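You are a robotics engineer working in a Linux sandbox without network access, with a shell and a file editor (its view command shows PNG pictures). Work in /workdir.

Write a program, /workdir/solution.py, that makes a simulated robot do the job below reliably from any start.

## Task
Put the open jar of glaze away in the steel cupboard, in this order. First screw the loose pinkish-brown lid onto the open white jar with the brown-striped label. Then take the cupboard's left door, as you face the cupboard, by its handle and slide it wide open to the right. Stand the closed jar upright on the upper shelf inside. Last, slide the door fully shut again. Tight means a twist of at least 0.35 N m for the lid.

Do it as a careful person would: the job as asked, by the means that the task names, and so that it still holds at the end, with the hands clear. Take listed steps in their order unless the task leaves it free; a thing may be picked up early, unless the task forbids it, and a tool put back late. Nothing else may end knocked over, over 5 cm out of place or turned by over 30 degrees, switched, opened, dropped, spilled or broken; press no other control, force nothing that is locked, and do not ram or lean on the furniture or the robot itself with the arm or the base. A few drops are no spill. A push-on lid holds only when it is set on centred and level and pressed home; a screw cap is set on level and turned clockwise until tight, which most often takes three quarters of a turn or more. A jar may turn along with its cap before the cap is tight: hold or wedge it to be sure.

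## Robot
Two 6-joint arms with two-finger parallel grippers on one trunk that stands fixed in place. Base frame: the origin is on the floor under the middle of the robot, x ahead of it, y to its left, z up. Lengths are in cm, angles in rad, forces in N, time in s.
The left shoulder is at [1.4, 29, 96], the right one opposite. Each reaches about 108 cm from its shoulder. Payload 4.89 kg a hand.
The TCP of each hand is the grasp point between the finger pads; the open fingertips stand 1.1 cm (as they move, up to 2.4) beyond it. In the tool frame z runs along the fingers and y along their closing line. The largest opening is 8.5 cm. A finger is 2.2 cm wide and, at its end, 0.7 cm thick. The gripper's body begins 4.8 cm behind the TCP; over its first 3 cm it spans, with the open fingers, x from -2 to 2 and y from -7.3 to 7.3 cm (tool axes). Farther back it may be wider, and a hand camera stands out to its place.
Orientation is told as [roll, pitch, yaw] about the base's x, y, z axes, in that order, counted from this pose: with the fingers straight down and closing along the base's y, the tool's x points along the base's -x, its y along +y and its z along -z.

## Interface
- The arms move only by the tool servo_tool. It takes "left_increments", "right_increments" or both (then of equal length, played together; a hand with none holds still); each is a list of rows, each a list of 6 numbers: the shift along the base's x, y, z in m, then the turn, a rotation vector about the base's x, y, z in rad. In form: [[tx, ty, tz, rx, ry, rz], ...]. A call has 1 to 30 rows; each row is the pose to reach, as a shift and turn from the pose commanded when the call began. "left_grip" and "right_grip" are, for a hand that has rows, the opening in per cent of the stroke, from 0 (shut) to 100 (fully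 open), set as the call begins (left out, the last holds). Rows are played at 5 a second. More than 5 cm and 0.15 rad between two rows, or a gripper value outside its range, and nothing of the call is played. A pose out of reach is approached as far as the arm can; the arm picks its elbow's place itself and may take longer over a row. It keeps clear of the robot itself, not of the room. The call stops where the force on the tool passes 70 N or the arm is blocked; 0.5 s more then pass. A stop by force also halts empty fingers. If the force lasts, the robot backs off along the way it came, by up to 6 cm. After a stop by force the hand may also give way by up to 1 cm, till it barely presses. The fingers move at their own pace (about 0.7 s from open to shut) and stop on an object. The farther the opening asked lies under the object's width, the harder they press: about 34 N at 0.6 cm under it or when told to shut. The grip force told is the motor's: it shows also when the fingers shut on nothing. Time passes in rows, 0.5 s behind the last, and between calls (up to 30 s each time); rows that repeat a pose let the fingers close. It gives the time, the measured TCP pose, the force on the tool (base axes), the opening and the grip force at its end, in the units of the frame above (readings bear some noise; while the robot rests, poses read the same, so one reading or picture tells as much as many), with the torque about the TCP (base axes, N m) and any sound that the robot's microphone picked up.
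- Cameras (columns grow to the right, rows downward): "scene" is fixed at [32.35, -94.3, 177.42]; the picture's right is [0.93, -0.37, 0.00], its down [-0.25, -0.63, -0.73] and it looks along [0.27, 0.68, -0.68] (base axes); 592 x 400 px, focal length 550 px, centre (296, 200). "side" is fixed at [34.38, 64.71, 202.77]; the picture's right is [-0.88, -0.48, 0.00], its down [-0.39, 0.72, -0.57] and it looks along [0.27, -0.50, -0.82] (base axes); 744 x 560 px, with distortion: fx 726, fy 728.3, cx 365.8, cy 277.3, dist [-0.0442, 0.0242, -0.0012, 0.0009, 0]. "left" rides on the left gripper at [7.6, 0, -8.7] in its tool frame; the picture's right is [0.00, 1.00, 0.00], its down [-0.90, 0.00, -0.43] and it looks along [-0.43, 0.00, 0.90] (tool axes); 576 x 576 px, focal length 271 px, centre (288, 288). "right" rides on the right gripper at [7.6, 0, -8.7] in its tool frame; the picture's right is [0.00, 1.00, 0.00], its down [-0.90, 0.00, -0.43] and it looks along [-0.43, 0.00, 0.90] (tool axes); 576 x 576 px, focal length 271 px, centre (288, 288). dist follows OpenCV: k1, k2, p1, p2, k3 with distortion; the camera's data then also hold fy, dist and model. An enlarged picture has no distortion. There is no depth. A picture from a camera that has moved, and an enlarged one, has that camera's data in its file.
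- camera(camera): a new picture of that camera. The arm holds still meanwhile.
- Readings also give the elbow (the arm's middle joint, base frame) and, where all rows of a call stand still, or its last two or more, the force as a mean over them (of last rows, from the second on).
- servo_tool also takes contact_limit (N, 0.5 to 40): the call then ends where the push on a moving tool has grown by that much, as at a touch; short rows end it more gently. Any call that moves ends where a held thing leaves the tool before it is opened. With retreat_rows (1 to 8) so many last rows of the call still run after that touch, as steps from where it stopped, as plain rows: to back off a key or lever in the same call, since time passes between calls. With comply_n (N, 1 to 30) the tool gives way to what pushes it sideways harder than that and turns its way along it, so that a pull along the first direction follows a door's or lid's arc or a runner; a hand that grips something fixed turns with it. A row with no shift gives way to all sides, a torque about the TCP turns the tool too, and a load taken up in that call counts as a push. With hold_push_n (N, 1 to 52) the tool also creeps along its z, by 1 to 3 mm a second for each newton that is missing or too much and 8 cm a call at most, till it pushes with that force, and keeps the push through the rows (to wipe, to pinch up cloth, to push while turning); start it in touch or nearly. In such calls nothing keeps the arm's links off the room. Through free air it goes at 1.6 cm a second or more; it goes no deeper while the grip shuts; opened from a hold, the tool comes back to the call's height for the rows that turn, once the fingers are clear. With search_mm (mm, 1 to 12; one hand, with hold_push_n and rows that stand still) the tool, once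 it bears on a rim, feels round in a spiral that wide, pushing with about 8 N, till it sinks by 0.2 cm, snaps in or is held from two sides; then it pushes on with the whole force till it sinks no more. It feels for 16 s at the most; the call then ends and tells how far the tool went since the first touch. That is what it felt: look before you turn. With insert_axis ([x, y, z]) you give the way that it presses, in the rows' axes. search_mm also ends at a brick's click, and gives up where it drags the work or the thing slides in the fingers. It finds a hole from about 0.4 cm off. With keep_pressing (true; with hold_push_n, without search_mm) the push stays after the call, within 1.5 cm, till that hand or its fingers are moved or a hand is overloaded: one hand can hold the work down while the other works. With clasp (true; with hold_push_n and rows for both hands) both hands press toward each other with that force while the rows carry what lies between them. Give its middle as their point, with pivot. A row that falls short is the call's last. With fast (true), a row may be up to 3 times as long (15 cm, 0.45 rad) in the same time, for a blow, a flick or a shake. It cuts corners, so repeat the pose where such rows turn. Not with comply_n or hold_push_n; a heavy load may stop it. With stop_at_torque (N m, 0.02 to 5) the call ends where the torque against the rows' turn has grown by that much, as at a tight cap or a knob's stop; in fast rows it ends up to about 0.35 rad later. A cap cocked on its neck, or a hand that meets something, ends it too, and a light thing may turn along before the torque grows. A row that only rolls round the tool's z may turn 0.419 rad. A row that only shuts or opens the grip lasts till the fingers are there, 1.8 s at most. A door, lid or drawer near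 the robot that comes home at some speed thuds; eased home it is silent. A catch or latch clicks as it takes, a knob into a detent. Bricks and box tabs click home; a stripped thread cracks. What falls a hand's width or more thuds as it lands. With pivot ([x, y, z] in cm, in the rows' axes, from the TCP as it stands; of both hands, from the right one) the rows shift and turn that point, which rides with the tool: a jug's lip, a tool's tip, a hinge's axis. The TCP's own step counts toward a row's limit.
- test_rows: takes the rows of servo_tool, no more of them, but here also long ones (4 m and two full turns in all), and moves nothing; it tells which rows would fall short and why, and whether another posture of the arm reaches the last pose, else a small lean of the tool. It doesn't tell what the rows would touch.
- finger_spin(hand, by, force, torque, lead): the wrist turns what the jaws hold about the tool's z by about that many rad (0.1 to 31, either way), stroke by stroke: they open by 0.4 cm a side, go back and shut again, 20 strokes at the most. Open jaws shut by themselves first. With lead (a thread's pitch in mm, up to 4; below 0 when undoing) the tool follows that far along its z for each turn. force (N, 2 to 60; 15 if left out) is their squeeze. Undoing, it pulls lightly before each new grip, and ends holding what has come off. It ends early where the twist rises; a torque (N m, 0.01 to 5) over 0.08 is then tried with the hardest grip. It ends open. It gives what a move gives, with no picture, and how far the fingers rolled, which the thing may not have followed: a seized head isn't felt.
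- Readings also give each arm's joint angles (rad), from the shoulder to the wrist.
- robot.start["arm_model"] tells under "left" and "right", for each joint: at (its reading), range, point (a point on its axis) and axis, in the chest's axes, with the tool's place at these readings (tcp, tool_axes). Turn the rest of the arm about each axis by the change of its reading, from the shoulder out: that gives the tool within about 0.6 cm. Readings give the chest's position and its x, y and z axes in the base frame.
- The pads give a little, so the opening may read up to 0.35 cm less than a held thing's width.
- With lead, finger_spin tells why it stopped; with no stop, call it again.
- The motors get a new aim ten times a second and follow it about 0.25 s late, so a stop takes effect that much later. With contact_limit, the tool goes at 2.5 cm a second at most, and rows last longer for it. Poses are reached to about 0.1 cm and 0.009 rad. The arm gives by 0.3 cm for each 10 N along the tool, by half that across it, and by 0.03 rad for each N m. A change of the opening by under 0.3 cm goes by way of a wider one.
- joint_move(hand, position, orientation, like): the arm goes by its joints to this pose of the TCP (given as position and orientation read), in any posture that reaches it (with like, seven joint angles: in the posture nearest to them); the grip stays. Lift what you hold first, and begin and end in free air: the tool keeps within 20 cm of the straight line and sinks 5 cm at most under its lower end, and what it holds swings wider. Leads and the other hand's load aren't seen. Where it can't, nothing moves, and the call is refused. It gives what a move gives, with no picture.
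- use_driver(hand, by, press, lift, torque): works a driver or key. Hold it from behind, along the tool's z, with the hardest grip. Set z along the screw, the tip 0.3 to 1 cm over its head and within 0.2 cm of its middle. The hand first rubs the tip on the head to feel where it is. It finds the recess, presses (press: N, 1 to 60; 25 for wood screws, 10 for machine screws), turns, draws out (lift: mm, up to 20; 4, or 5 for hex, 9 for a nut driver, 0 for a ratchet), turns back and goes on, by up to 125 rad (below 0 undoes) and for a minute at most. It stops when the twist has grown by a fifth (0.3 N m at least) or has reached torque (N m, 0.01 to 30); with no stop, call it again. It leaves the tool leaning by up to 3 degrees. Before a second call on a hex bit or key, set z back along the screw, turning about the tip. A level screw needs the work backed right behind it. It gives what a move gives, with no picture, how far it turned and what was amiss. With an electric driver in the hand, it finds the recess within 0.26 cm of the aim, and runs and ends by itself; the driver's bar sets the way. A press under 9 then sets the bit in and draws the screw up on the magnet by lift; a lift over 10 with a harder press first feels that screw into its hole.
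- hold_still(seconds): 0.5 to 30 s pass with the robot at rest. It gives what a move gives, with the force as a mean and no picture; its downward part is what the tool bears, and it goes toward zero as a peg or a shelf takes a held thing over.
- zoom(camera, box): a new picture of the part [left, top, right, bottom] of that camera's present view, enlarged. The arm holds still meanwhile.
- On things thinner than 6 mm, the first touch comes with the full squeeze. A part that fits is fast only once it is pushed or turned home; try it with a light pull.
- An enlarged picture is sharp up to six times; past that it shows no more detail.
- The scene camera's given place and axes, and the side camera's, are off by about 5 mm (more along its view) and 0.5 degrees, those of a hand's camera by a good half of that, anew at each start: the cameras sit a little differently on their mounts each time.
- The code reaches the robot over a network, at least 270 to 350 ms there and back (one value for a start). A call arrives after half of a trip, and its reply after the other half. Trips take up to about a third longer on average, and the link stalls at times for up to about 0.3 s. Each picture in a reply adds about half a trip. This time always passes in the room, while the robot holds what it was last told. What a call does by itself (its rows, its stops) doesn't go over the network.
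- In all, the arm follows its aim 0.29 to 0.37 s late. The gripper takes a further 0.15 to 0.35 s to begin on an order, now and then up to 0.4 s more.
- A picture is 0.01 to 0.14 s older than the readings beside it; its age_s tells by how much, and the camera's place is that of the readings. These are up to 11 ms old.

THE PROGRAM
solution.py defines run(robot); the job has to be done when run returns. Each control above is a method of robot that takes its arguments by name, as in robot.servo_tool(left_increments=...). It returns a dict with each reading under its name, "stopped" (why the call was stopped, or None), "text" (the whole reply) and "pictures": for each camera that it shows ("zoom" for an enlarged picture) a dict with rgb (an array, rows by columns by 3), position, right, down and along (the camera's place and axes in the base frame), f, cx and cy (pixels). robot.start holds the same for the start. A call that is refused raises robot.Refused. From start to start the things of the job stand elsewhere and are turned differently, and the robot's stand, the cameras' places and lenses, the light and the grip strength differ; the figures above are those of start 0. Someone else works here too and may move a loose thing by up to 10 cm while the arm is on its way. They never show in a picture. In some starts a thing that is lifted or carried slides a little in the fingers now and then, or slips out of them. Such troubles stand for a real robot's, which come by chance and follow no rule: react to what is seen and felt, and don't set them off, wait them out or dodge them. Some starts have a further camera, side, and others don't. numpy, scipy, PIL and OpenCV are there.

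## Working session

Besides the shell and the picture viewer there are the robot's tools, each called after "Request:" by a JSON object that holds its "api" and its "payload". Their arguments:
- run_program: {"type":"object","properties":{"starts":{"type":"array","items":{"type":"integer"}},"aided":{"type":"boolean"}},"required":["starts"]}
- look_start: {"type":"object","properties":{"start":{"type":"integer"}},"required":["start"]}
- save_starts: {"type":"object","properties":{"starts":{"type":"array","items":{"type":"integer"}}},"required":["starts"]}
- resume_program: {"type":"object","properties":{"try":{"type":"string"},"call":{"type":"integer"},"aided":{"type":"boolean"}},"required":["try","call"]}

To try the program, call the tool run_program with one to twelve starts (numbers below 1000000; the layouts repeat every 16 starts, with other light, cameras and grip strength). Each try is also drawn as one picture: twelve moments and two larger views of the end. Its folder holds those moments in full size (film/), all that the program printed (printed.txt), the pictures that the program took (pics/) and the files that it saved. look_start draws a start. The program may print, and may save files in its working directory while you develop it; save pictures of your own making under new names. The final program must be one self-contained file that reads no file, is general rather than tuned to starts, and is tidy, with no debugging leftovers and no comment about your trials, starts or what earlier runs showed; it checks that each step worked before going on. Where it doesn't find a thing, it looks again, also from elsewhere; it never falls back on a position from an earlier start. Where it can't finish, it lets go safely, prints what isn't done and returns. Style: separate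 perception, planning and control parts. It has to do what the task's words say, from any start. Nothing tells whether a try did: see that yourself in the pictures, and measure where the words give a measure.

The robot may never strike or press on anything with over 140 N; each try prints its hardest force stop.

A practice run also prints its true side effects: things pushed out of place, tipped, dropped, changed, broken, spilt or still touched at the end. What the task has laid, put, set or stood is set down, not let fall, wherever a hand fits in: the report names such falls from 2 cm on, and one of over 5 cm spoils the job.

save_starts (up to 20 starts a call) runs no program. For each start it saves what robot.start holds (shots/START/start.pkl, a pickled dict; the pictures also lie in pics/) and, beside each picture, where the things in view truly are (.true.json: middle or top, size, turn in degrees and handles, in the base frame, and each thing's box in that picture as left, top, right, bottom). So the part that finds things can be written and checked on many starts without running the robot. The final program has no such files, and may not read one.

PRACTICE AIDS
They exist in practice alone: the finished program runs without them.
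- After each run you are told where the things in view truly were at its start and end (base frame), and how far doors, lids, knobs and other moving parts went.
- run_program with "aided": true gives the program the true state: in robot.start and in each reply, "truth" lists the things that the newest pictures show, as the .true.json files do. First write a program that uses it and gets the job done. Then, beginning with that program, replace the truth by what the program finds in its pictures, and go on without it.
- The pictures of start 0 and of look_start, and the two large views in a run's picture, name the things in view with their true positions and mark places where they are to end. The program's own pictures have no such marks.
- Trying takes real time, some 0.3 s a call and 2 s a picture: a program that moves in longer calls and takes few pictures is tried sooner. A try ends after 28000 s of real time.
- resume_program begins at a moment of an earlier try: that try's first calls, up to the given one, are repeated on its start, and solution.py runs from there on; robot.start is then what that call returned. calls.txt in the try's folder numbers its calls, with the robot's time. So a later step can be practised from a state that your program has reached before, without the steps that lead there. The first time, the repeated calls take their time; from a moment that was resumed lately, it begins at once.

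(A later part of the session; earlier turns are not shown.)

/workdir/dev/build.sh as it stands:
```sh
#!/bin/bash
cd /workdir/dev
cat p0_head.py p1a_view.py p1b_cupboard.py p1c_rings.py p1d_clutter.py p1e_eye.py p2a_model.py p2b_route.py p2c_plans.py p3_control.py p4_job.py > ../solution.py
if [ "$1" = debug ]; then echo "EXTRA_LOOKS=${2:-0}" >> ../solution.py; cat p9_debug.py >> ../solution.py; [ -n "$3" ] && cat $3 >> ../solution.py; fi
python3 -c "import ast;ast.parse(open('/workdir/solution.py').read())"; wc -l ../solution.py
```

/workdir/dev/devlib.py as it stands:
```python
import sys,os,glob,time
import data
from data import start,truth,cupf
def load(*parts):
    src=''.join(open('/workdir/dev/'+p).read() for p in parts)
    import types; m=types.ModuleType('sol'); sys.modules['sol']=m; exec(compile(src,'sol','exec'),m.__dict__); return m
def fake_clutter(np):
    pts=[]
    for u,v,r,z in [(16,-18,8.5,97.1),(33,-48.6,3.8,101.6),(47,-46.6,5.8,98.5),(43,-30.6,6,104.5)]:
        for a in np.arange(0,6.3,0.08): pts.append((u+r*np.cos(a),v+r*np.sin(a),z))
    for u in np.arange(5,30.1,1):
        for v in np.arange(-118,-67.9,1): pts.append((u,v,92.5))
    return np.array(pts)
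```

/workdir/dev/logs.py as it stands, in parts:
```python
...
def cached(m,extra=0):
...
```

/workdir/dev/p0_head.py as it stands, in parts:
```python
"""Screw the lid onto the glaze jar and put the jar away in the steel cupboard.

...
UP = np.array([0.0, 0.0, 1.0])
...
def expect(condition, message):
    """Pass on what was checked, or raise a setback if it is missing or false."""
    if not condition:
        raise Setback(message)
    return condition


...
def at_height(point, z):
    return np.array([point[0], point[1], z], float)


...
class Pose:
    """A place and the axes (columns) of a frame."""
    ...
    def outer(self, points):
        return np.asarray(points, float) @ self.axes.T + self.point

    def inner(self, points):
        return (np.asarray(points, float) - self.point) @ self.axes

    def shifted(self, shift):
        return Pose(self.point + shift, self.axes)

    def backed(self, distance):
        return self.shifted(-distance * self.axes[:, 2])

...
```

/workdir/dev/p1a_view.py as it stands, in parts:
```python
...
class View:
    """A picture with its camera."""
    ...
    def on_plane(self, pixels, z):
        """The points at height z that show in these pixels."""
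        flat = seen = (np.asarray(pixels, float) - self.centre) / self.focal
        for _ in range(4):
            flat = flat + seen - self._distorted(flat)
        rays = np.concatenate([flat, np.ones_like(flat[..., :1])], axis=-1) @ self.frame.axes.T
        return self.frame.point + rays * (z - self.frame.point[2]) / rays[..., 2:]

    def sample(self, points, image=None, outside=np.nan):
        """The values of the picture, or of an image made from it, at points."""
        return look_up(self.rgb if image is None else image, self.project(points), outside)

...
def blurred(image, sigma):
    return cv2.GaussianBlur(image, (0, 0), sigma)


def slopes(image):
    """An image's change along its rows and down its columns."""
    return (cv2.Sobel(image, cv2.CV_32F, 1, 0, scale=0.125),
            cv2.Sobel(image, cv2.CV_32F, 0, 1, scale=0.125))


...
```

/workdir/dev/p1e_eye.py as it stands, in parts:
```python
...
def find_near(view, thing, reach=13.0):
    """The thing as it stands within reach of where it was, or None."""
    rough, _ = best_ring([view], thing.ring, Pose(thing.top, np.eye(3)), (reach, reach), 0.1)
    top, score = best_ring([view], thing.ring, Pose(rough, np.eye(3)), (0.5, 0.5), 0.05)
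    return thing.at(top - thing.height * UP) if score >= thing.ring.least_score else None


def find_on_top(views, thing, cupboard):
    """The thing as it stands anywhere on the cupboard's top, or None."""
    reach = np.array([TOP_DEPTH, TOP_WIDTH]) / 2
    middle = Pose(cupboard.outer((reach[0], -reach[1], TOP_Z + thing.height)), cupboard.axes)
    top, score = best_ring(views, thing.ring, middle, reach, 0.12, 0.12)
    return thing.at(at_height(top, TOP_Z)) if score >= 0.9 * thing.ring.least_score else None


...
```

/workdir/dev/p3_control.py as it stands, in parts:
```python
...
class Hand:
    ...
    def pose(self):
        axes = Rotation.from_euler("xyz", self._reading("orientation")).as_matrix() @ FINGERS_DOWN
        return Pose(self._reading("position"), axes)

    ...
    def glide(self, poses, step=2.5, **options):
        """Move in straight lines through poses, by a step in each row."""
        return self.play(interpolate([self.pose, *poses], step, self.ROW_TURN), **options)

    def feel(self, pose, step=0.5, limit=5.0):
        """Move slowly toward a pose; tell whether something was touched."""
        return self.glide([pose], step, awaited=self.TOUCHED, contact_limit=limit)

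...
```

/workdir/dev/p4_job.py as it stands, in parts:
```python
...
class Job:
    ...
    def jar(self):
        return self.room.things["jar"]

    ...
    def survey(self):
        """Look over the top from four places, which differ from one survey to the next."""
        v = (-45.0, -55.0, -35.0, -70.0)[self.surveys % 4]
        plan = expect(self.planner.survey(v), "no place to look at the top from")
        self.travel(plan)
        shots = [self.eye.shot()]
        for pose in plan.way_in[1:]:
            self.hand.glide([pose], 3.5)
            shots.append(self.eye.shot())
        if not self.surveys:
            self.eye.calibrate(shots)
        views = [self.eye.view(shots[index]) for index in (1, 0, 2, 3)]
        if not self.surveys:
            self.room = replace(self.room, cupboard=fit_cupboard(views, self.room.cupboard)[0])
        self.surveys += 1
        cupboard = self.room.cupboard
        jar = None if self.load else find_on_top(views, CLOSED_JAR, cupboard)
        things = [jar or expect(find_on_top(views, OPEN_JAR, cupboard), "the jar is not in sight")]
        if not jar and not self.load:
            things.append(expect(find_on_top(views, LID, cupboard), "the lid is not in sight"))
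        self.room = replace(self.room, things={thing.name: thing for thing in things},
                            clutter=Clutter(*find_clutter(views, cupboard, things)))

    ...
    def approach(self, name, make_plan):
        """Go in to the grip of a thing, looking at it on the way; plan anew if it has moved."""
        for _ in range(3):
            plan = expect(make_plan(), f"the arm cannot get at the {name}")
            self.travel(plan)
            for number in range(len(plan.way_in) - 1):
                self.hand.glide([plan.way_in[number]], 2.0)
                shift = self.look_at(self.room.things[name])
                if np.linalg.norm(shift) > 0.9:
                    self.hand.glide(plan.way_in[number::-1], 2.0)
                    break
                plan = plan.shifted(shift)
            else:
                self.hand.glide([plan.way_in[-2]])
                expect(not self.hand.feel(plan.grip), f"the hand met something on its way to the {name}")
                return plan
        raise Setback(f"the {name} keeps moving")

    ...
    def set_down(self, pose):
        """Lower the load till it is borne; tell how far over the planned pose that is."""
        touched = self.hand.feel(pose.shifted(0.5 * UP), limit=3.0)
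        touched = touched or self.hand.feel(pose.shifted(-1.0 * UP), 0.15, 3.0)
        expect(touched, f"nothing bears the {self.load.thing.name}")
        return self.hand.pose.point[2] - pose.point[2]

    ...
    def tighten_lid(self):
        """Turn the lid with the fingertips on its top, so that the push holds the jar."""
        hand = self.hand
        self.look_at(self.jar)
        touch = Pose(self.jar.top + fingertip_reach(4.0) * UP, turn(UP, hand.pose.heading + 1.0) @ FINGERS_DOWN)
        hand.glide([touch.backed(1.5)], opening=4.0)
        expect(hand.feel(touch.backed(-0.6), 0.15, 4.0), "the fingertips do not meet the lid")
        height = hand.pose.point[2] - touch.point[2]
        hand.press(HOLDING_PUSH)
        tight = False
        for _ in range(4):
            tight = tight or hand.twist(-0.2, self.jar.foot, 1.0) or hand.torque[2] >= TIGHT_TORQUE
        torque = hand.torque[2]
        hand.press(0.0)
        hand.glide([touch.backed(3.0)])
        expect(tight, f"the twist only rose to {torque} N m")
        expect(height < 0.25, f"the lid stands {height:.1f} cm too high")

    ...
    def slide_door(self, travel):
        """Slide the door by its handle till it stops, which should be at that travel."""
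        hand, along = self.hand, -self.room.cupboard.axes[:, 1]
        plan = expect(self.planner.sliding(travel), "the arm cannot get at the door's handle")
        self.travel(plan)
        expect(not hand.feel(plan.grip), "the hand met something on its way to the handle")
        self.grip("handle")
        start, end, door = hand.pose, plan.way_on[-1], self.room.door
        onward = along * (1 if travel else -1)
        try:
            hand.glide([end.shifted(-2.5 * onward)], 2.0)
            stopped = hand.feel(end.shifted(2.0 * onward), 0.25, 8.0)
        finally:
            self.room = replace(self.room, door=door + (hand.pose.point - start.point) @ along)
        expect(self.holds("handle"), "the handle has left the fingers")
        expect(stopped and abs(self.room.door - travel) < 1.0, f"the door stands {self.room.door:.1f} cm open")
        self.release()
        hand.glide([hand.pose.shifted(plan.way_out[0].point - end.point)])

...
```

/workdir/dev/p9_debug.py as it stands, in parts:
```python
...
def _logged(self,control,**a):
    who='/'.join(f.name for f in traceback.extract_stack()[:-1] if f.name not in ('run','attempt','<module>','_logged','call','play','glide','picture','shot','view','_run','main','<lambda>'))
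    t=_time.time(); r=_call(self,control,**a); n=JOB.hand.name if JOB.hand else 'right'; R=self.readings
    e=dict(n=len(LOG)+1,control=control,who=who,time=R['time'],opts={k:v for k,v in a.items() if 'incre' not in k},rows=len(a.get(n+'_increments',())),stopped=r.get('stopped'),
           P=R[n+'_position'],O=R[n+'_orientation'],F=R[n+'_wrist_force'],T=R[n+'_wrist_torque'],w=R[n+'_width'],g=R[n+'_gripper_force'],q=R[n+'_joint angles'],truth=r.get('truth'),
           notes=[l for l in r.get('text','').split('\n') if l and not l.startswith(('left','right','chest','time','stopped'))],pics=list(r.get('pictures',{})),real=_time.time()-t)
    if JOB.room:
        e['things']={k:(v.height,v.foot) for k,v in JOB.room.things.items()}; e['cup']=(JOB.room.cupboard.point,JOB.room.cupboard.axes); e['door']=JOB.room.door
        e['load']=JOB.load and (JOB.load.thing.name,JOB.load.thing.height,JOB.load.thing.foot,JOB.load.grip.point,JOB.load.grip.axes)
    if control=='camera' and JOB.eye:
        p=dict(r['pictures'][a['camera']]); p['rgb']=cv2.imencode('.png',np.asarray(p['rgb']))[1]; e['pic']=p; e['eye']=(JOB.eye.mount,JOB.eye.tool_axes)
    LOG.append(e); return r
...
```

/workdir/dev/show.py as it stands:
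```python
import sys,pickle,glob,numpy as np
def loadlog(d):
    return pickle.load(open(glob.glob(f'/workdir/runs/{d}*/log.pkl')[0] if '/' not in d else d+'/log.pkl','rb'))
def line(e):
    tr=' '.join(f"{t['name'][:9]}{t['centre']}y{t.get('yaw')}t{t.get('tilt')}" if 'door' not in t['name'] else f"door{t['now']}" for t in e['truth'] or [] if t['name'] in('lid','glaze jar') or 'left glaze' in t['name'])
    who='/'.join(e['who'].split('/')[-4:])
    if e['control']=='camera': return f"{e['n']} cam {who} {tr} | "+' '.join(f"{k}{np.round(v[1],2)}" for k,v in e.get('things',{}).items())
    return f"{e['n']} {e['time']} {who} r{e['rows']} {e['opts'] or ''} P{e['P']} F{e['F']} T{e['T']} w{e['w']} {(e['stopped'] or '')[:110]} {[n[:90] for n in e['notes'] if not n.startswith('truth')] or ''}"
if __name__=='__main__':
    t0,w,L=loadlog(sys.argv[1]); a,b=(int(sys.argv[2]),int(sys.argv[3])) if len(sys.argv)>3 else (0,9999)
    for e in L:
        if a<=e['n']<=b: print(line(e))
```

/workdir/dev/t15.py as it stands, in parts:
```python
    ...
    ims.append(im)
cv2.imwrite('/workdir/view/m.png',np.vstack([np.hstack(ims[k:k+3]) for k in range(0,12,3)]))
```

View /workdir/runs/012_start5/film.png

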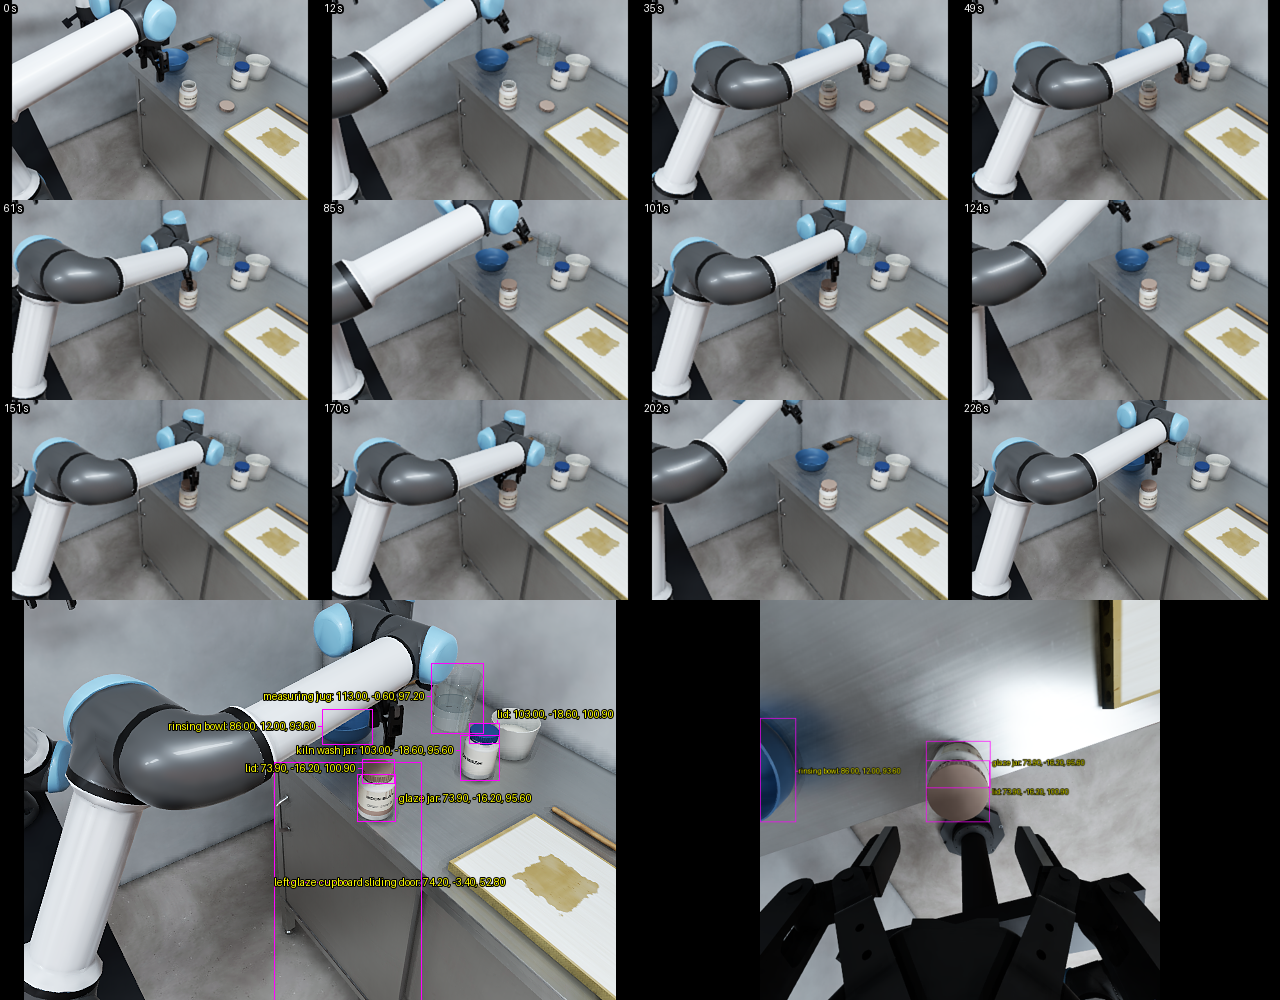

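```bash
cd /workdir/dev; cat > runlib.py <<'E'
from devlib import *
import numpy as np,pickle,cv2,math
from show import loadlog
from scipy.spatial.transform import Rotation
def full(): return load('p0_head.py','p1a_view.py','p1b_cupboard.py','p1c_rings.py','p1d_clutter.py','p1e_eye.py','p2a_model.py','p2b_route.py','p2c_plans.py')
def shots(m,d):
    t0,w,L=loadlog(d); eye=[e['eye'] for e in L if 'eye' in e][-1]
    for e in L:
        if 'pic' in e:
            p=dict(e['pic']); p['rgb']=cv2.imdecode(p['rgb'],1); tool=m.Pose(np.array(e['P']),m.View(p).frame.axes@eye[1])
            v=m.View(p,tool.outer(eye[0])); v.tool=tool; v.e=e; v.n=e['n']; v.who=e['who']
            tr=e['truth'] or []; v.jar=next((t for t in tr if t['name']=='glaze jar'),None)
            kw=[t for t in tr if t['name']=='lid' and not (abs(t['centre'][2]-100.9)<0.05 and m.Pose(*e['cup']).inner(t['centre'])[0]>29 and (v.jar is None or np.linalg.norm(np.subtract(t['centre'],v.jar['centre'])[:2])>3))]
            v.lid=kw[0] if kw else None
            yield v
def grid(ims,cols,fn='/workdir/view/m.png'):
    ims=[np.clip(i,0,255).astype(np.uint8) for i in ims]; ims=[i if i.ndim==3 else np.dstack([i]*3) for i in ims]
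    while len(ims)%cols: ims.append(0*ims[0])
    cv2.imwrite(fn,np.vstack([np.hstack(ims[k:k+cols]) for k in range(0,len(ims),cols)])[...,::-1])
E
python3 - <<'E'
from runlib import *
m=full(); ims=[]
for v in shots(m,'012_start5'):
    if v.n in (16,20,26,34,51) or (v.n>60 and 'look_at' in v.who):
        im=v.rgb[130:530,88:488]; l=np.log(im+20); c=l[...,0]-l[...,2]
        ims+= [im,128+c*400]; print(v.n,v.lid)
grid(ims[:16],4)
E
```

```text
16 {'name': 'lid', 'centre': [87.0, -27.0, 90.7], 'size': [6.5, 6.4, 1.5], 'yaw': 180.0, 'tilt': 0, 'foot_top_z': [90.0, 91.5]}
20 {'name': 'lid', 'centre': [87.1, -27.0, 90.8], 'size': [6.5, 6.4, 1.5], 'yaw': 180.0, 'tilt': 0, 'foot_top_z': [90.0, 91.5]}
26 {'name': 'lid', 'centre': [69.6, -13.6, 105.8], 'size': [6.5, 6.4, 1.5], 'yaw': 180.0, 'tilt': 0, 'foot_top_z': [105.1, 106.6]}
34 {'name': 'lid', 'centre': [74.1, -16.1, 101.2], 'size': [6.5, 6.4, 1.5], 'yaw': 180.0, 'tilt': 0, 'foot_top_z': [100.4, 101.9]}
51 {'name': 'lid', 'centre': [74.1, -16.1, 101.2], 'size': [6.5, 6.4, 1.5], 'yaw': 180.0, 'tilt': 0, 'foot_top_z': [100.4, 101.9]}
68 {'name': 'lid', 'centre': [74.1, -16.1, 101.2], 'size': [6.5, 6.4, 1.5], 'yaw': 180.0, 'tilt': 0, 'foot_top_z': [100.4, 101.9]}
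77 {'name': 'lid', 'centre': [73.9, -16.2, 100.9], 'size': [6.5, 6.4, 1.5], 'yaw': -75.0, 'tilt': 0, 'foot_top_z': [100.2, 101.7]}
103 {'name': 'lid', 'centre': [73.9, -16.2, 100.9], 'size': [6.5, 6.4, 1.5], 'yaw': -75.0, 'tilt': 0, 'foot_top_z': [100.2, 101.7]}
```

View /workdir/view/m.png

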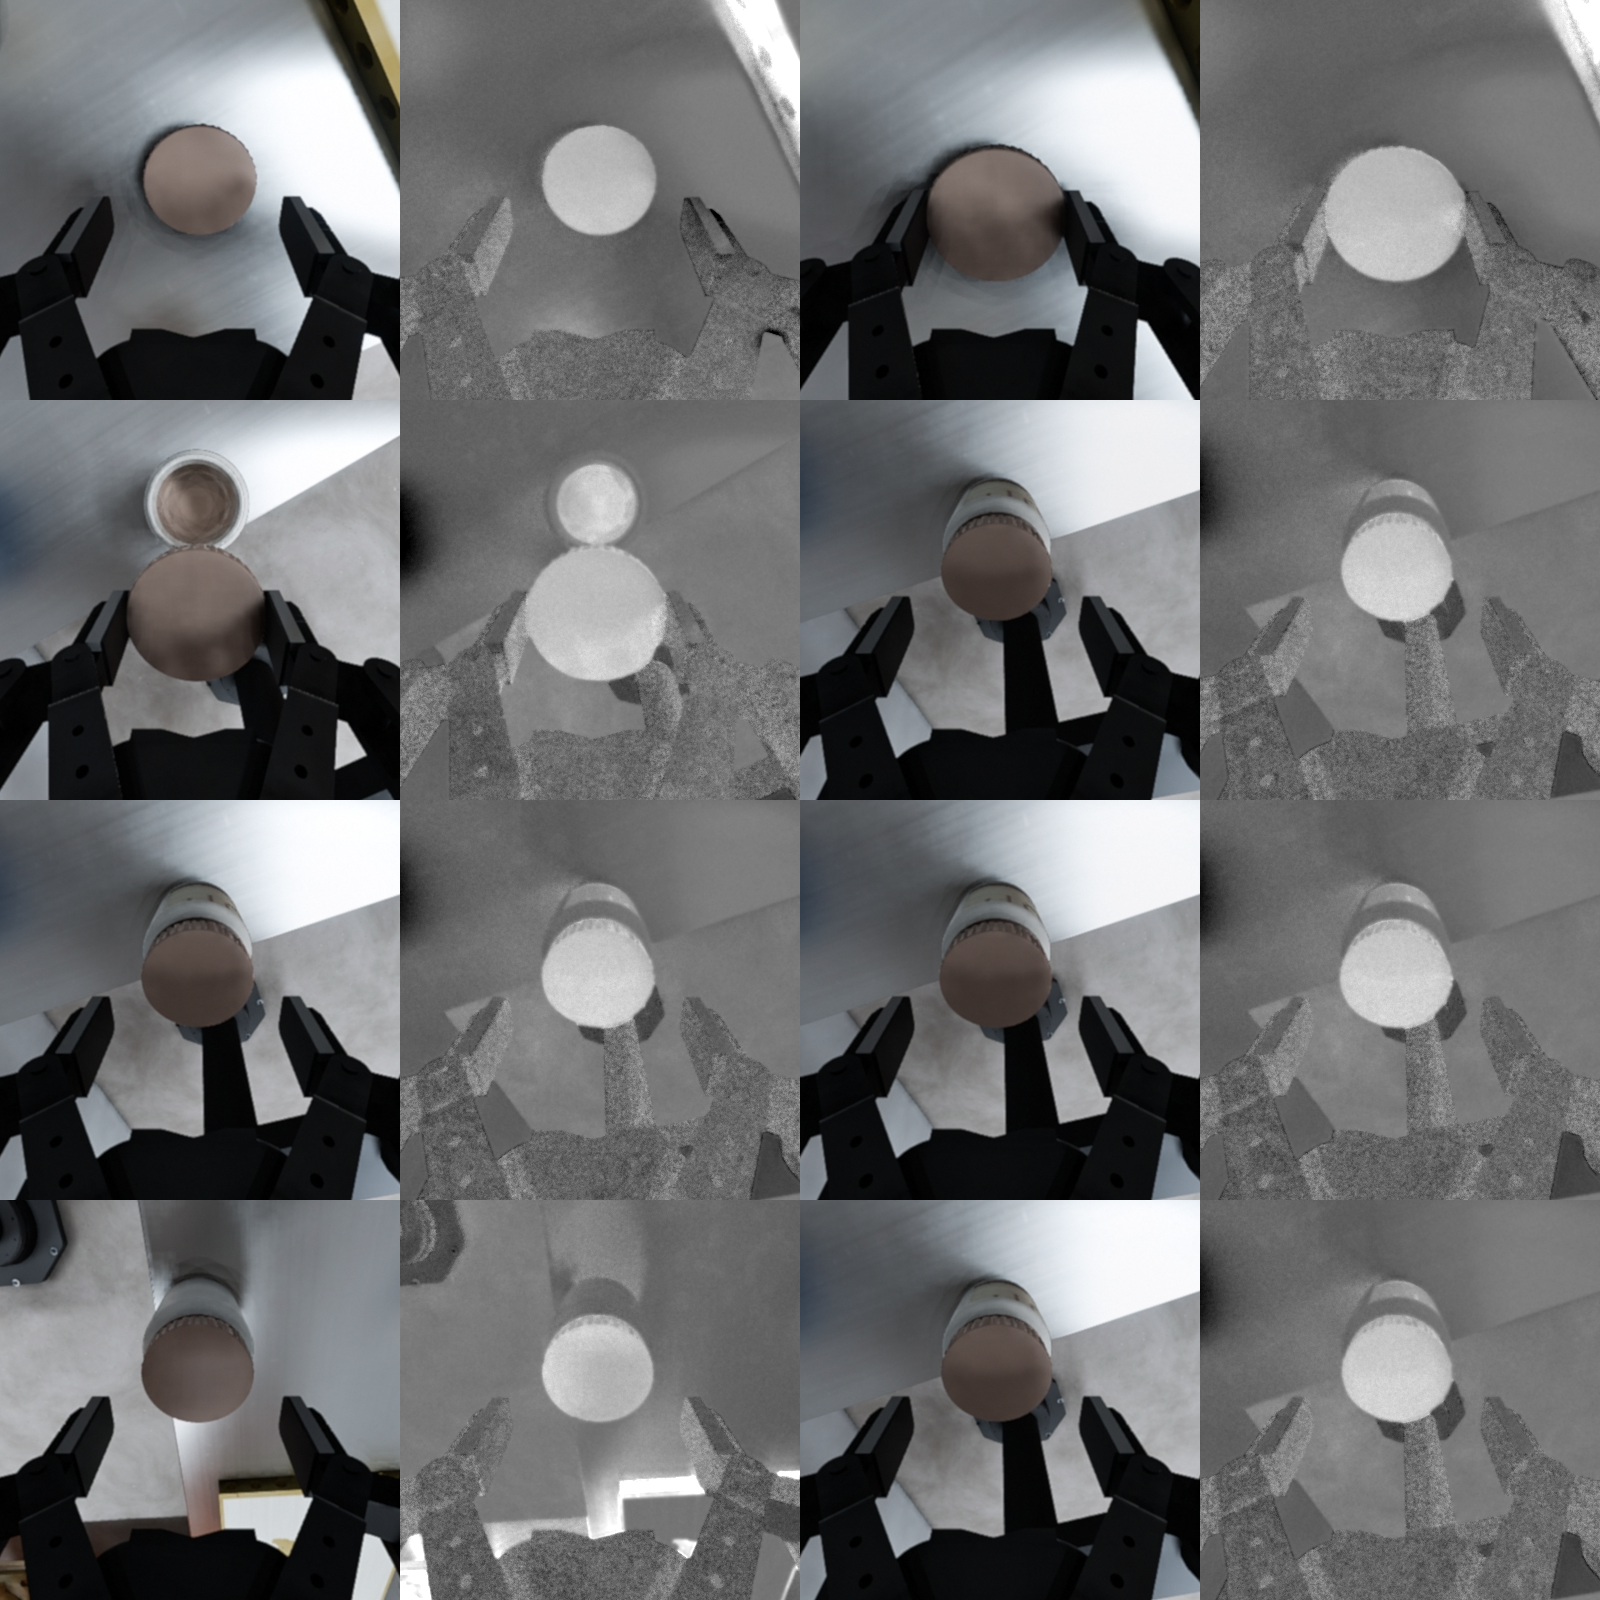

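```bash
cd /workdir/dev; cat > p1c_rings.py <<'E'


@dataclass(frozen=True)
class Ring:
    """A round top: the mix of log colours in which it stands out, its edges and its depth.

    An edge is a radius and a sign, which is positive where the mix grows outward. On the
    side toward the camera the outline lies lower than the top by the depth.
    """

    mix: tuple
    edges: tuple
    depth: float
    least_score: float

    def image(self, view):
        return np.log(view.rgb + 20.0) @ np.float32(self.mix)


LID_RING = Ring(mix=(1.0, -0.3, -0.7), edges=((3.2, -1),), depth=1.5, least_score=0.6)
JAR_RIM = Ring(mix=(0.3, 0.4, 0.3), edges=((2.61, 1), (2.86, -1)), depth=0.0, least_score=0.35)


@dataclass(frozen=True)
class Thing:
    """An upright round thing, known by the ring on its top."""

    name: str
    ring: Ring
    radius: float
    height: float
    foot: np.ndarray = None

    @property
    def top(self):
        return self.foot + self.height * UP

    def at(self, foot):
        return replace(self, foot=foot)


LID = Thing("lid", LID_RING, 3.22, 1.5)
OPEN_JAR = Thing("jar", JAR_RIM, 3.78, 11.3)
COVERED_JAR = Thing("jar", LID_RING, 3.78, 11.95)
CLOSED_JAR = Thing("jar", LID_RING, 3.78, 11.65)


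def ring_scores(view, ring, plane, grid, cell):
    """How well the ring fits with its middle at each point of a grid on a plane."""
    image, toward = ring.image(view), plane.inner(view.frame.point) - grid
    directions = 0.0
    for depth, side in ((0.0, 1), (ring.depth, -1)):
        flat = view.sample(plane.outer(grid - depth * UP), image)
        slope = np.nan_to_num(slopes(blurred(flat, 0.7)))
        shows = side * (slope[0] * toward[..., 0] + slope[1] * toward[..., 1]) > 0
        directions += shows * slope / np.sqrt((slope ** 2).sum(axis=0) + (0.3 * cell) ** 2)
    span = cell * np.arange(-int(3.6 / cell), int(3.6 / cell) + 1)
    x, y = np.meshgrid(span, span)
    radius = np.hypot(x, y) + 1e-9
    weights = sum(sign * np.exp(-((radius - edge) / cell) ** 2) for edge, sign in ring.edges)
    weights /= np.abs(weights).sum() * radius
    return sum(cv2.filter2D(direction, -1, weights * part, borderType=cv2.BORDER_CONSTANT)
               for direction, part in zip(directions, (x, y)))


def best_ring(views, ring, plane, reach, cell, tolerance=0.0):
    """The ring's middle on a plane, within reach of its origin along both axes, and the score."""
    spans = [cell * np.arange(-count, count + 1) for count in (np.add(reach, 4.0) / cell).astype(int)]
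    x, y = np.meshgrid(*spans)
    grid = np.dstack([x, y, 0 * x])
    spread = np.ones((1 + 2 * round(tolerance / cell),) * 2)
    scores = np.mean([cv2.dilate(ring_scores(view, ring, plane, grid, cell), spread)
                      for view in views], axis=0)
    scores[(np.abs(x) > reach[0]) | (np.abs(y) > reach[1])] = -1.0
    peak = ndimage.label(scores >= scores.max() - 0.03)[0]
    weights = (scores - scores.max() + 0.03) * (peak == peak.flat[scores.argmax()])
    return plane.outer(np.tensordot(weights, grid, 2) / weights.sum()), float(scores.max())
E
cat > t23.py <<'E'
from runlib import *
from logs import cached
from dataclasses import replace
m=full()
def runner(views,ring,plane,reach,cell,tol,true):
    spans=[cell*np.arange(-c,c+1) for c in (np.add(reach,4.0)/cell).astype(int)]; x,y=np.meshgrid(*spans); g=np.dstack([x,y,0*x])
    sp=np.ones((1+2*round(tol/cell),)*2); s=np.mean([cv2.dilate(m.ring_scores(v,ring,plane,g,cell),sp) for v in views],0)
    d=np.linalg.norm((plane.outer(g)-true)[...,:2],axis=-1); s[(abs(x)>reach[0])|(abs(y)>reach[1])]=-1
    k=np.unravel_index(np.where(d>2,s,-1).argmax(),s.shape)
    return s[d<1].max(),s[d>2].max(),g[k][:2].round()
if __name__=='__main__':
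  for i,s,vs,cb,jar,lid in cached(m):
    o=[]
    for z,tr in ((91.5,lid),(101.8,lid+[1e3,0,0])):
        pl=m.Pose(cb.outer((30,-60,z)),cb.axes)
        if z<100: a,b,k=runner(vs[:4],m.LID_RING,pl,(30,60),0.12,0.12,tr); o.append(f'lid {a:.2f}/{b:.2f}{k+[30,-60]}')
        else: p,sc=m.best_ring(vs[:4],m.LID_RING,pl,(30,60),0.12,0.12); o.append(f'top {sc:.2f} {cb.inner(p).round()}')
    for v in vs[4:]:
        if v.tag=='lid':
            pl=m.Pose(lid+1.5*m.UP,np.eye(3)); a,b,k=runner([v],m.LID_RING,pl,(13,13),0.1,0,lid); p,sc=m.best_ring([v],m.LID_RING,pl,(1,1),0.05); o.append(f'| {a:.2f}/{b:.2f} {sc:.2f} {((p-pl.point)@v.tool.axes)[:2].round(2)}')
    print(i,' '.join(o))
  for v in shots(m,'012_start5'):
    if v.lid and ('look_at' in v.who or '_c' in v.who[-3:]):
        top=m.at_height(v.lid['centre'],v.lid['foot_top_z'][1]); p,sc=m.best_ring([v],m.LID_RING,m.Pose(top,np.eye(3)),(1,1),0.05); print(v.n,top,round(sc,2),((p-top)@v.tool.axes).round(2))
E
python3 t23.py
```

```text
16 lid 0.65/0.40[ 35. -93.] top 0.26 [ 16. -45. 102.] | 0.84/0.21 0.83 [0.03 0.13] | 0.86/0.23 0.90 [0.03 0.01]
19 lid 0.62/0.42[ 35. -93.] top 0.20 [ 23. -18. 102.] | 0.79/0.22 0.77 [0.02 0.09] | 0.80/0.23 0.87 [-0.04  0.02]
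20 lid 0.67/0.43[ 38. -95.] top 0.23 [  5. -43. 102.] | 0.83/0.22 0.82 [-0.16 -0.04] | 0.85/0.21 0.90 [-0.07 -0.05]
27 lid 0.64/0.40[ 37. -95.] top 0.21 [ 23. -19. 102.] | 0.81/0.26 0.84 [-0.08  0.  ] | 0.83/0.23 0.88 [-0.06 -0.12]
28 lid 0.63/0.44[ 37. -95.] top 0.20 [ 24. -19. 102.] | 0.81/0.14 0.85 [-0.12  0.09] | 0.80/0.17 0.88 [-0.13 -0.06]
29 lid 0.68/0.44[ 37. -95.] top 0.20 [  3. -54. 102.] | 0.86/0.24 0.82 [-0.12 -0.08] | 0.87/0.27 0.91 [-0.13 -0.17]
33 lid 0.55/0.35[ 35. -94.] top 0.21 [ 23. -19. 102.] | 0.84/0.22 0.83 [ 0.09 -0.07] | 0.83/0.18 0.88 [0.07 0.01]
34 lid 0.69/0.43[ 36. -94.] top 0.28 [ 22. -37. 102.] | 0.85/0.15 0.90 [-0.1   0.08] | 0.85/0.14 0.91 [-0.09 -0.08]
38 lid 0.70/0.39[ 35. -94.] top 0.41 [  8. -34. 102.] | 0.84/0.35 0.85 [-0.01 -0.01] | 0.85/0.32 0.91 [-0.05 -0.13]
46 lid 0.70/0.44[ 36. -94.] top 0.22 [ 18. -40. 102.] | 0.82/0.19 0.89 [-0.04  0.07] | 0.86/0.13 0.92 [-0.06 -0.05]
47 lid 0.67/0.44[ 35. -93.] top 0.44 [  5. -33. 102.] | 0.81/0.30 0.83 [0.1  0.07] | 0.84/0.31 0.89 [0.11 0.04]
56 lid 0.58/0.43[ 37. -95.] top 0.19 [ 24. -19. 102.] | 0.80/0.25 0.82 [-0.19 -0.  ] | 0.80/0.21 0.87 [-0.11 -0.13]
14 [ 87.  -27.   91.5] 0.81 [-0.01 -0.07 -0.  ]
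16 [ 87.  -27.   91.5] 0.91 [ 0.01 -0.03  0.  ]
20 [ 87.1 -27.   91.5] 0.78 [-0.03 -0.03 -0.01]
22 [ 87.1 -27.   92.4] 0.85 [ 0.05 -0.03  0.01]
24 [ 83.7 -25.  106.5] 0.64 [0.03 0.01 0.01]
26 [ 69.6 -13.6 106.6] 0.7 [0.06 0.02 0.01]
34 [ 74.1 -16.1 101.9] 0.88 [0.06 0.02 0.  ]
51 [ 74.1 -16.1 101.9] 0.89 [ 0.07 -0.    0.  ]
68 [ 74.1 -16.1 101.9] 0.89 [ 0.04  0.02 -0.  ]
77 [ 73.9 -16.2 101.7] 0.86 [0.15 0.01 0.  ]
103 [ 73.9 -16.2 101.7] 0.89 [0.06 0.01 0.  ]
```

```bash
cd /workdir/dev; cat > t24.py <<'E'
from t23 import *
import re
D=[(i,vs,cb,jar,lid) for i,s,vs,cb,jar,lid in cached(m)]
S=list(shots(m,'012_start5')); sv=[v for v in S if v.who.endswith('survey')]
cov=[sv[k:k+4] for k in range(4,len(sv),4)]
src=open('p1c_rings.py').read()
for soft,blur,mix,cell,tol in [(0.3,0.7,(1,-.3,-.7),0.12,0.12),(0.15,0.7,(1,-.3,-.7),0.12,0.12),(0.15,1.0,(1,-.3,-.7),0.12,0.12),(0.15,1.0,(1,-.6,-.4),0.12,0.12),(0.15,1.0,(1,-1,0),0.12,0.12),(0.15,0.7,(1,-.6,-.4),0.2,0.2),(0.15,0.7,(1,-.6,-.4),0.2,0.0)]:
    exec(src.replace('(0.3 * cell)',f'({soft} * cell)').replace('flat, 0.7',f'flat, {blur}'),m.__dict__); ring=replace(m.LID_RING,mix=mix); A=[]
    for i,vs,cb,jar,lid in D:
        pl=m.Pose(cb.outer((30,-60,91.5)),cb.axes); a,b,k=runner(vs[:4],ring,pl,(30,60),cell,tol,lid)
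        c=m.best_ring(vs[:4],ring,m.Pose(jar+11.8*m.UP,cb.axes),(5,5),cell,tol)[1]; A.append((a,b,c))
    A=np.array(A); cb=m.Pose(*S[-1].e['cup'])
    cv=[round(m.best_ring(vs,ring,m.Pose(np.array([74,-16,101.8]),cb.axes),(5,5),cell,tol)[1],2) for vs in cov]
    rim=[round(m.best_ring(vs,m.JAR_RIM,m.Pose(np.array([74,-16,101.3]),cb.axes),(5,5),0.12,0.12)[1],2) for vs in cov]
    print(soft,blur,mix,cell,tol,'lid',A[:,0].min().round(2),A[:,0].max().round(2),'runner',A[:,1].max().round(2),'open as covered',A[:,2].max().round(2),'covered',cv,'rim on covered',rim)
E
python3 t24.py
```

```text
0.3 0.7 (1, -0.3, -0.7) 0.12 0.12 lid 0.55 0.7 runner 0.44 open as covered 0.44 covered [0.73, 0.6, 0.57, 0.71] rim on covered [0.18, 0.19, 0.14, 0.19]
0.15 0.7 (1, -0.3, -0.7) 0.12 0.12 lid 0.72 0.9 runner 0.6 open as covered 0.53 covered [0.87, 0.77, 0.66, 0.85] rim on covered [0.22, 0.26, 0.18, 0.25]
0.15 1.0 (1, -0.3, -0.7) 0.12 0.12 lid 0.72 0.9 runner 0.6 open as covered 0.54 covered [0.88, 0.79, 0.65, 0.86] rim on covered [0.21, 0.25, 0.16, 0.25]
0.15 1.0 (1, -0.6, -0.4) 0.12 0.12 lid 0.69 0.87 runner 0.54 open as covered 0.52 covered [0.85, 0.76, 0.65, 0.83] rim on covered [0.21, 0.25, 0.16, 0.25]
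0.15 1.0 (1, -1, 0) 0.12 0.12 lid 0.64 0.81 runner 0.43 open as covered 0.48 covered [0.81, 0.7, 0.61, 0.78] rim on covered [0.21, 0.25, 0.16, 0.25]
0.15 0.7 (1, -0.6, -0.4) 0.2 0.2 lid 0.66 0.8 runner 0.53 open as covered 0.48 covered [0.82, 0.73, 0.6, 0.8] rim on covered [0.22, 0.26, 0.18, 0.25]
0.15 0.7 (1, -0.6, -0.4) 0.2 0.0 lid 0.65 0.8 runner 0.51 open as covered 0.43 covered [0.81, 0.7, 0.55, 0.78] rim on covered [0.22, 0.26, 0.18, 0.25]
```

```bash
cd /workdir/dev; python3 show.py 012_start5 68 78 | cut -c1-380; python3 - <<'E'
s=open('p1c_rings.py').read()
s=s.replace('''    side toward the camera the outline lies lower than the top by the depth.
''','''    side toward the camera the outline lies lower than the top by the depth. Slopes of the
    mix that are under the faint one count for little.
''').replace("    depth: float\n","    depth: float\n    faint: float\n").replace("(0.3 * cell)","(ring.faint * cell)")
s=s.replace("mix=(1.0, -0.3, -0.7), edges=((3.2, -1),), depth=1.5, least_score=0.6)","mix=(1.0, -0.8, -0.2), edges=((3.2, -1),), depth=1.5, faint=0.15, least_score=0.52)")
s=s.replace("depth=0.0, least_score=0.35)","depth=0.0, faint=0.4, least_score=0.32)")
open('p1c_rings.py','w').write(s)
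s=open('p1a_view.py').read()
s=s.replace("(z - self.frame.point[2]) / rays[..., 2:]","(z - self.frame.point[2]) / np.minimum(rays[..., 2:], -1e-3)")
open('p1a_view.py','w').write(s)
s=open('p1e_eye.py').read()
s=s.replace("0.9 * thing.ring.least_score","thing.ring.least_score")
open('p1e_eye.py','w').write(s)
s=open('p3_control.py').read()
s=s.replace('''    def feel(self, pose, step=0.5, limit=5.0):
        """Move slowly toward a pose; tell whether something was touched."""
        return self.glide([pose], step,''','''    def feel(self, poses, step=0.5, limit=5.0):
        """Move slowly through poses; tell whether something was touched."""
        return self.glide(poses, step,''')
open('p3_control.py','w').write(s)
s=open('p4_job.py').read()
s=s.replace('''        jar = None if self.load else find_on_top(views, CLOSED_JAR, cupboard)
        things = [jar or expect(find_on_top(views, OPEN_JAR, cupboard), "the jar is not in sight")]
        if not jar and not self.load:
''','''        jar = find_on_top(views, OPEN_JAR, cupboard) or find_on_top(views, CLOSED_JAR, cupboard)
        things = [expect(jar, "the jar is not in sight")]
        if jar.ring is JAR_RIM and not self.load:
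''')
s=s.replace('''                self.hand.glide([plan.way_in[number]], 2.0)
                shift =''','''                if number:
                    self.hand.glide([plan.way_in[number]], 2.0)
                shift =''')
s=s.replace('''                self.hand.glide([plan.way_in[-2]])
                expect(not self.hand.feel(plan.grip),''','''                expect(not self.hand.feel(plan.way_in[-2:]),''')
s=s.replace("feel(pose.shifted(0.5 * UP),","feel([pose.shifted(0.5 * UP)],").replace("feel(pose.shifted(-1.0 * UP),","feel([pose.shifted(-1.0 * UP)],").replace("feel(touch.backed(-0.6),","feel([touch.backed(-0.6)],").replace("feel(plan.grip)","feel([plan.grip])").replace("feel(end.shifted(2.0 * onward),","feel([end.shifted(2.0 * onward)],")
open('p4_job.py','w').write(s)
s=open('p9_debug.py').read()
s=s.replace("'_run','main',","'_run','main','_run_code','_run_module_as_main',")
open('p9_debug.py','w').write(s)
E
./build.sh debug 1
```

```text
68 cam close_jar/screw_lid_down/approach/look_at glaze jar[74.1, -16.1, 95.6]y-13.0t0 door0.0 lid[74.1, -16.1, 101.2]y180.0t0 lid[103.0, -18.6, 100.9]y-90.0t0 | jar[ 74.24 -16.21  90.  ]
69 147.5 _run_code/close_jar/screw_lid_down/approach r2  P[73.99, -16.08, 106.17] F[-0.7, -0.5, 0.7] T[-0.02, 0.02, 0.03] w7.86  
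70 150.5 close_jar/screw_lid_down/approach/feel r10 {'contact_limit': 5.0} P[73.93, -16.05, 102.22] F[-0.2, 0.1, -0.7] T[0.02, 0.0, 0.03] w7.86  
71 153.0 close_jar/screw_lid_down/grip/set_opening r6 {'right_grip': 0.0} P[73.93, -16.05, 102.25] F[-0.2, -0.4, 2.2] T[0.0, 0.01, 0.01] w6.43  
72 160.0 _run_code/close_jar/screw_lid_down/twist r28 {'stop_at_torque': 0.13, 'hold_push_n': 22.0} P[74.1, -16.15, 102.14] F[4.5, 1.3, 21.5] T[-0.19, 0.08, 0.06] w6.43  
73 164.7 _run_code/close_jar/screw_lid_down/twist r27 {'stop_at_torque': 0.13, 'hold_push_n': 22.0} P[73.92, -16.26, 102.03] F[1.1, 1.3, 0.0] T[0.11, -0.05, -0.08] w6.41 stopped in row 19 (right hand): the torque grew by the amount asked; the commanded pose is now the measured on 
74 166.8 _run_module_as_main/_run_code/close_jar/screw_lid_down r6 {'hold_push_n': 2.0} P[73.92, -16.27, 102.03] F[1.8, 0.6, 3.1] T[0.1, 0.03, -0.01] w6.41  
75 169.4 close_jar/screw_lid_down/release/set_opening r6 {'right_grip': 92.35294117647058} P[73.91, -16.27, 101.95] F[0.3, 0.0, 0.3] T[0.0, 0.01, 0.03] w7.9  
76 170.9 _run_module_as_main/_run_code/close_jar/screw_lid_down r3  P[73.89, -16.28, 105.97] F[0.2, 0.0, -0.1] T[0.01, -0.04, 0.02] w7.9  
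77 cam _run_code/close_jar/tighten_lid/look_at glaze jar[73.9, -16.2, 95.6]y-20.0t0 door0.0 lid[73.9, -16.2, 100.9]y-75.0t0 lid[103.0, -18.6, 100.9]y-90.0t0 | jar[ 73.92 -16.11  90.  ]
78 173.6 _run_code/recover/release/set_opening r6 {'right_grip': 92.35294117647058} P[73.89, -16.28, 105.95] F[-0.7, 0.8, 0.3] T[-0.01, 0.0, 0.0] w7.9  
1400 ../solution.py
```

Request:
{"api": "run_program", "payload": {"starts": [5], "aided": true}}

```text
start 5: the program ran to its end; ended at 261 s after 109 calls; force stops 0; side effects: none; picture: runs/013_start5/film.png
truly, at the start (base frame, cm): glaze jar middle [74.0, -16.0, 95.6], turned -13.0 degrees; left glaze cupboard sliding door middle [74.2, -3.4, 52.8], slid to 0.0 (shut 0.0, open 44.0)
truly, at the end (base frame, cm): glaze jar middle [74.1, -16.4, 95.6], turned -44.0 degrees; left glaze cupboard sliding door middle [74.2, -3.4, 52.8], slid to 0.0 (shut 0.0, open 44.0); lid middle [74.1, -16.4, 100.9], turned -109.0 degrees; lid middle [103.0, -18.6, 100.9], turned -90.0 degrees; kiln wash jar middle [103.0, -18.6, 95.6], turned -90.0 degrees; rinsing bowl middle [86.0, 12.0, 93.6], turned 180.0 degrees; measuring jug middle [113.0, -0.6, 97.2], turned -120.0 degrees
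truly, parts that move: left glaze cupboard sliding door slides from 0 (shut) to 440 (open) mm: 0 at the start, 0 to 0 on the way, 0 at the end
Could not screw the lid on tight: the jar is not where it was.
Could not screw the lid on tight: the jar is not where it was.
Could not screw the lid on tight: the jar is not where it was.
Could not screw the lid on tight: the fingertips do not meet the lid.
Could not screw the lid on tight: stopped in row 5 (right hand): the held thing left the tool; the commanded pose is now the measured one.
Not done: screw the lid on tight, slide the door open, stand the jar on the shelf, slide the door shut
```

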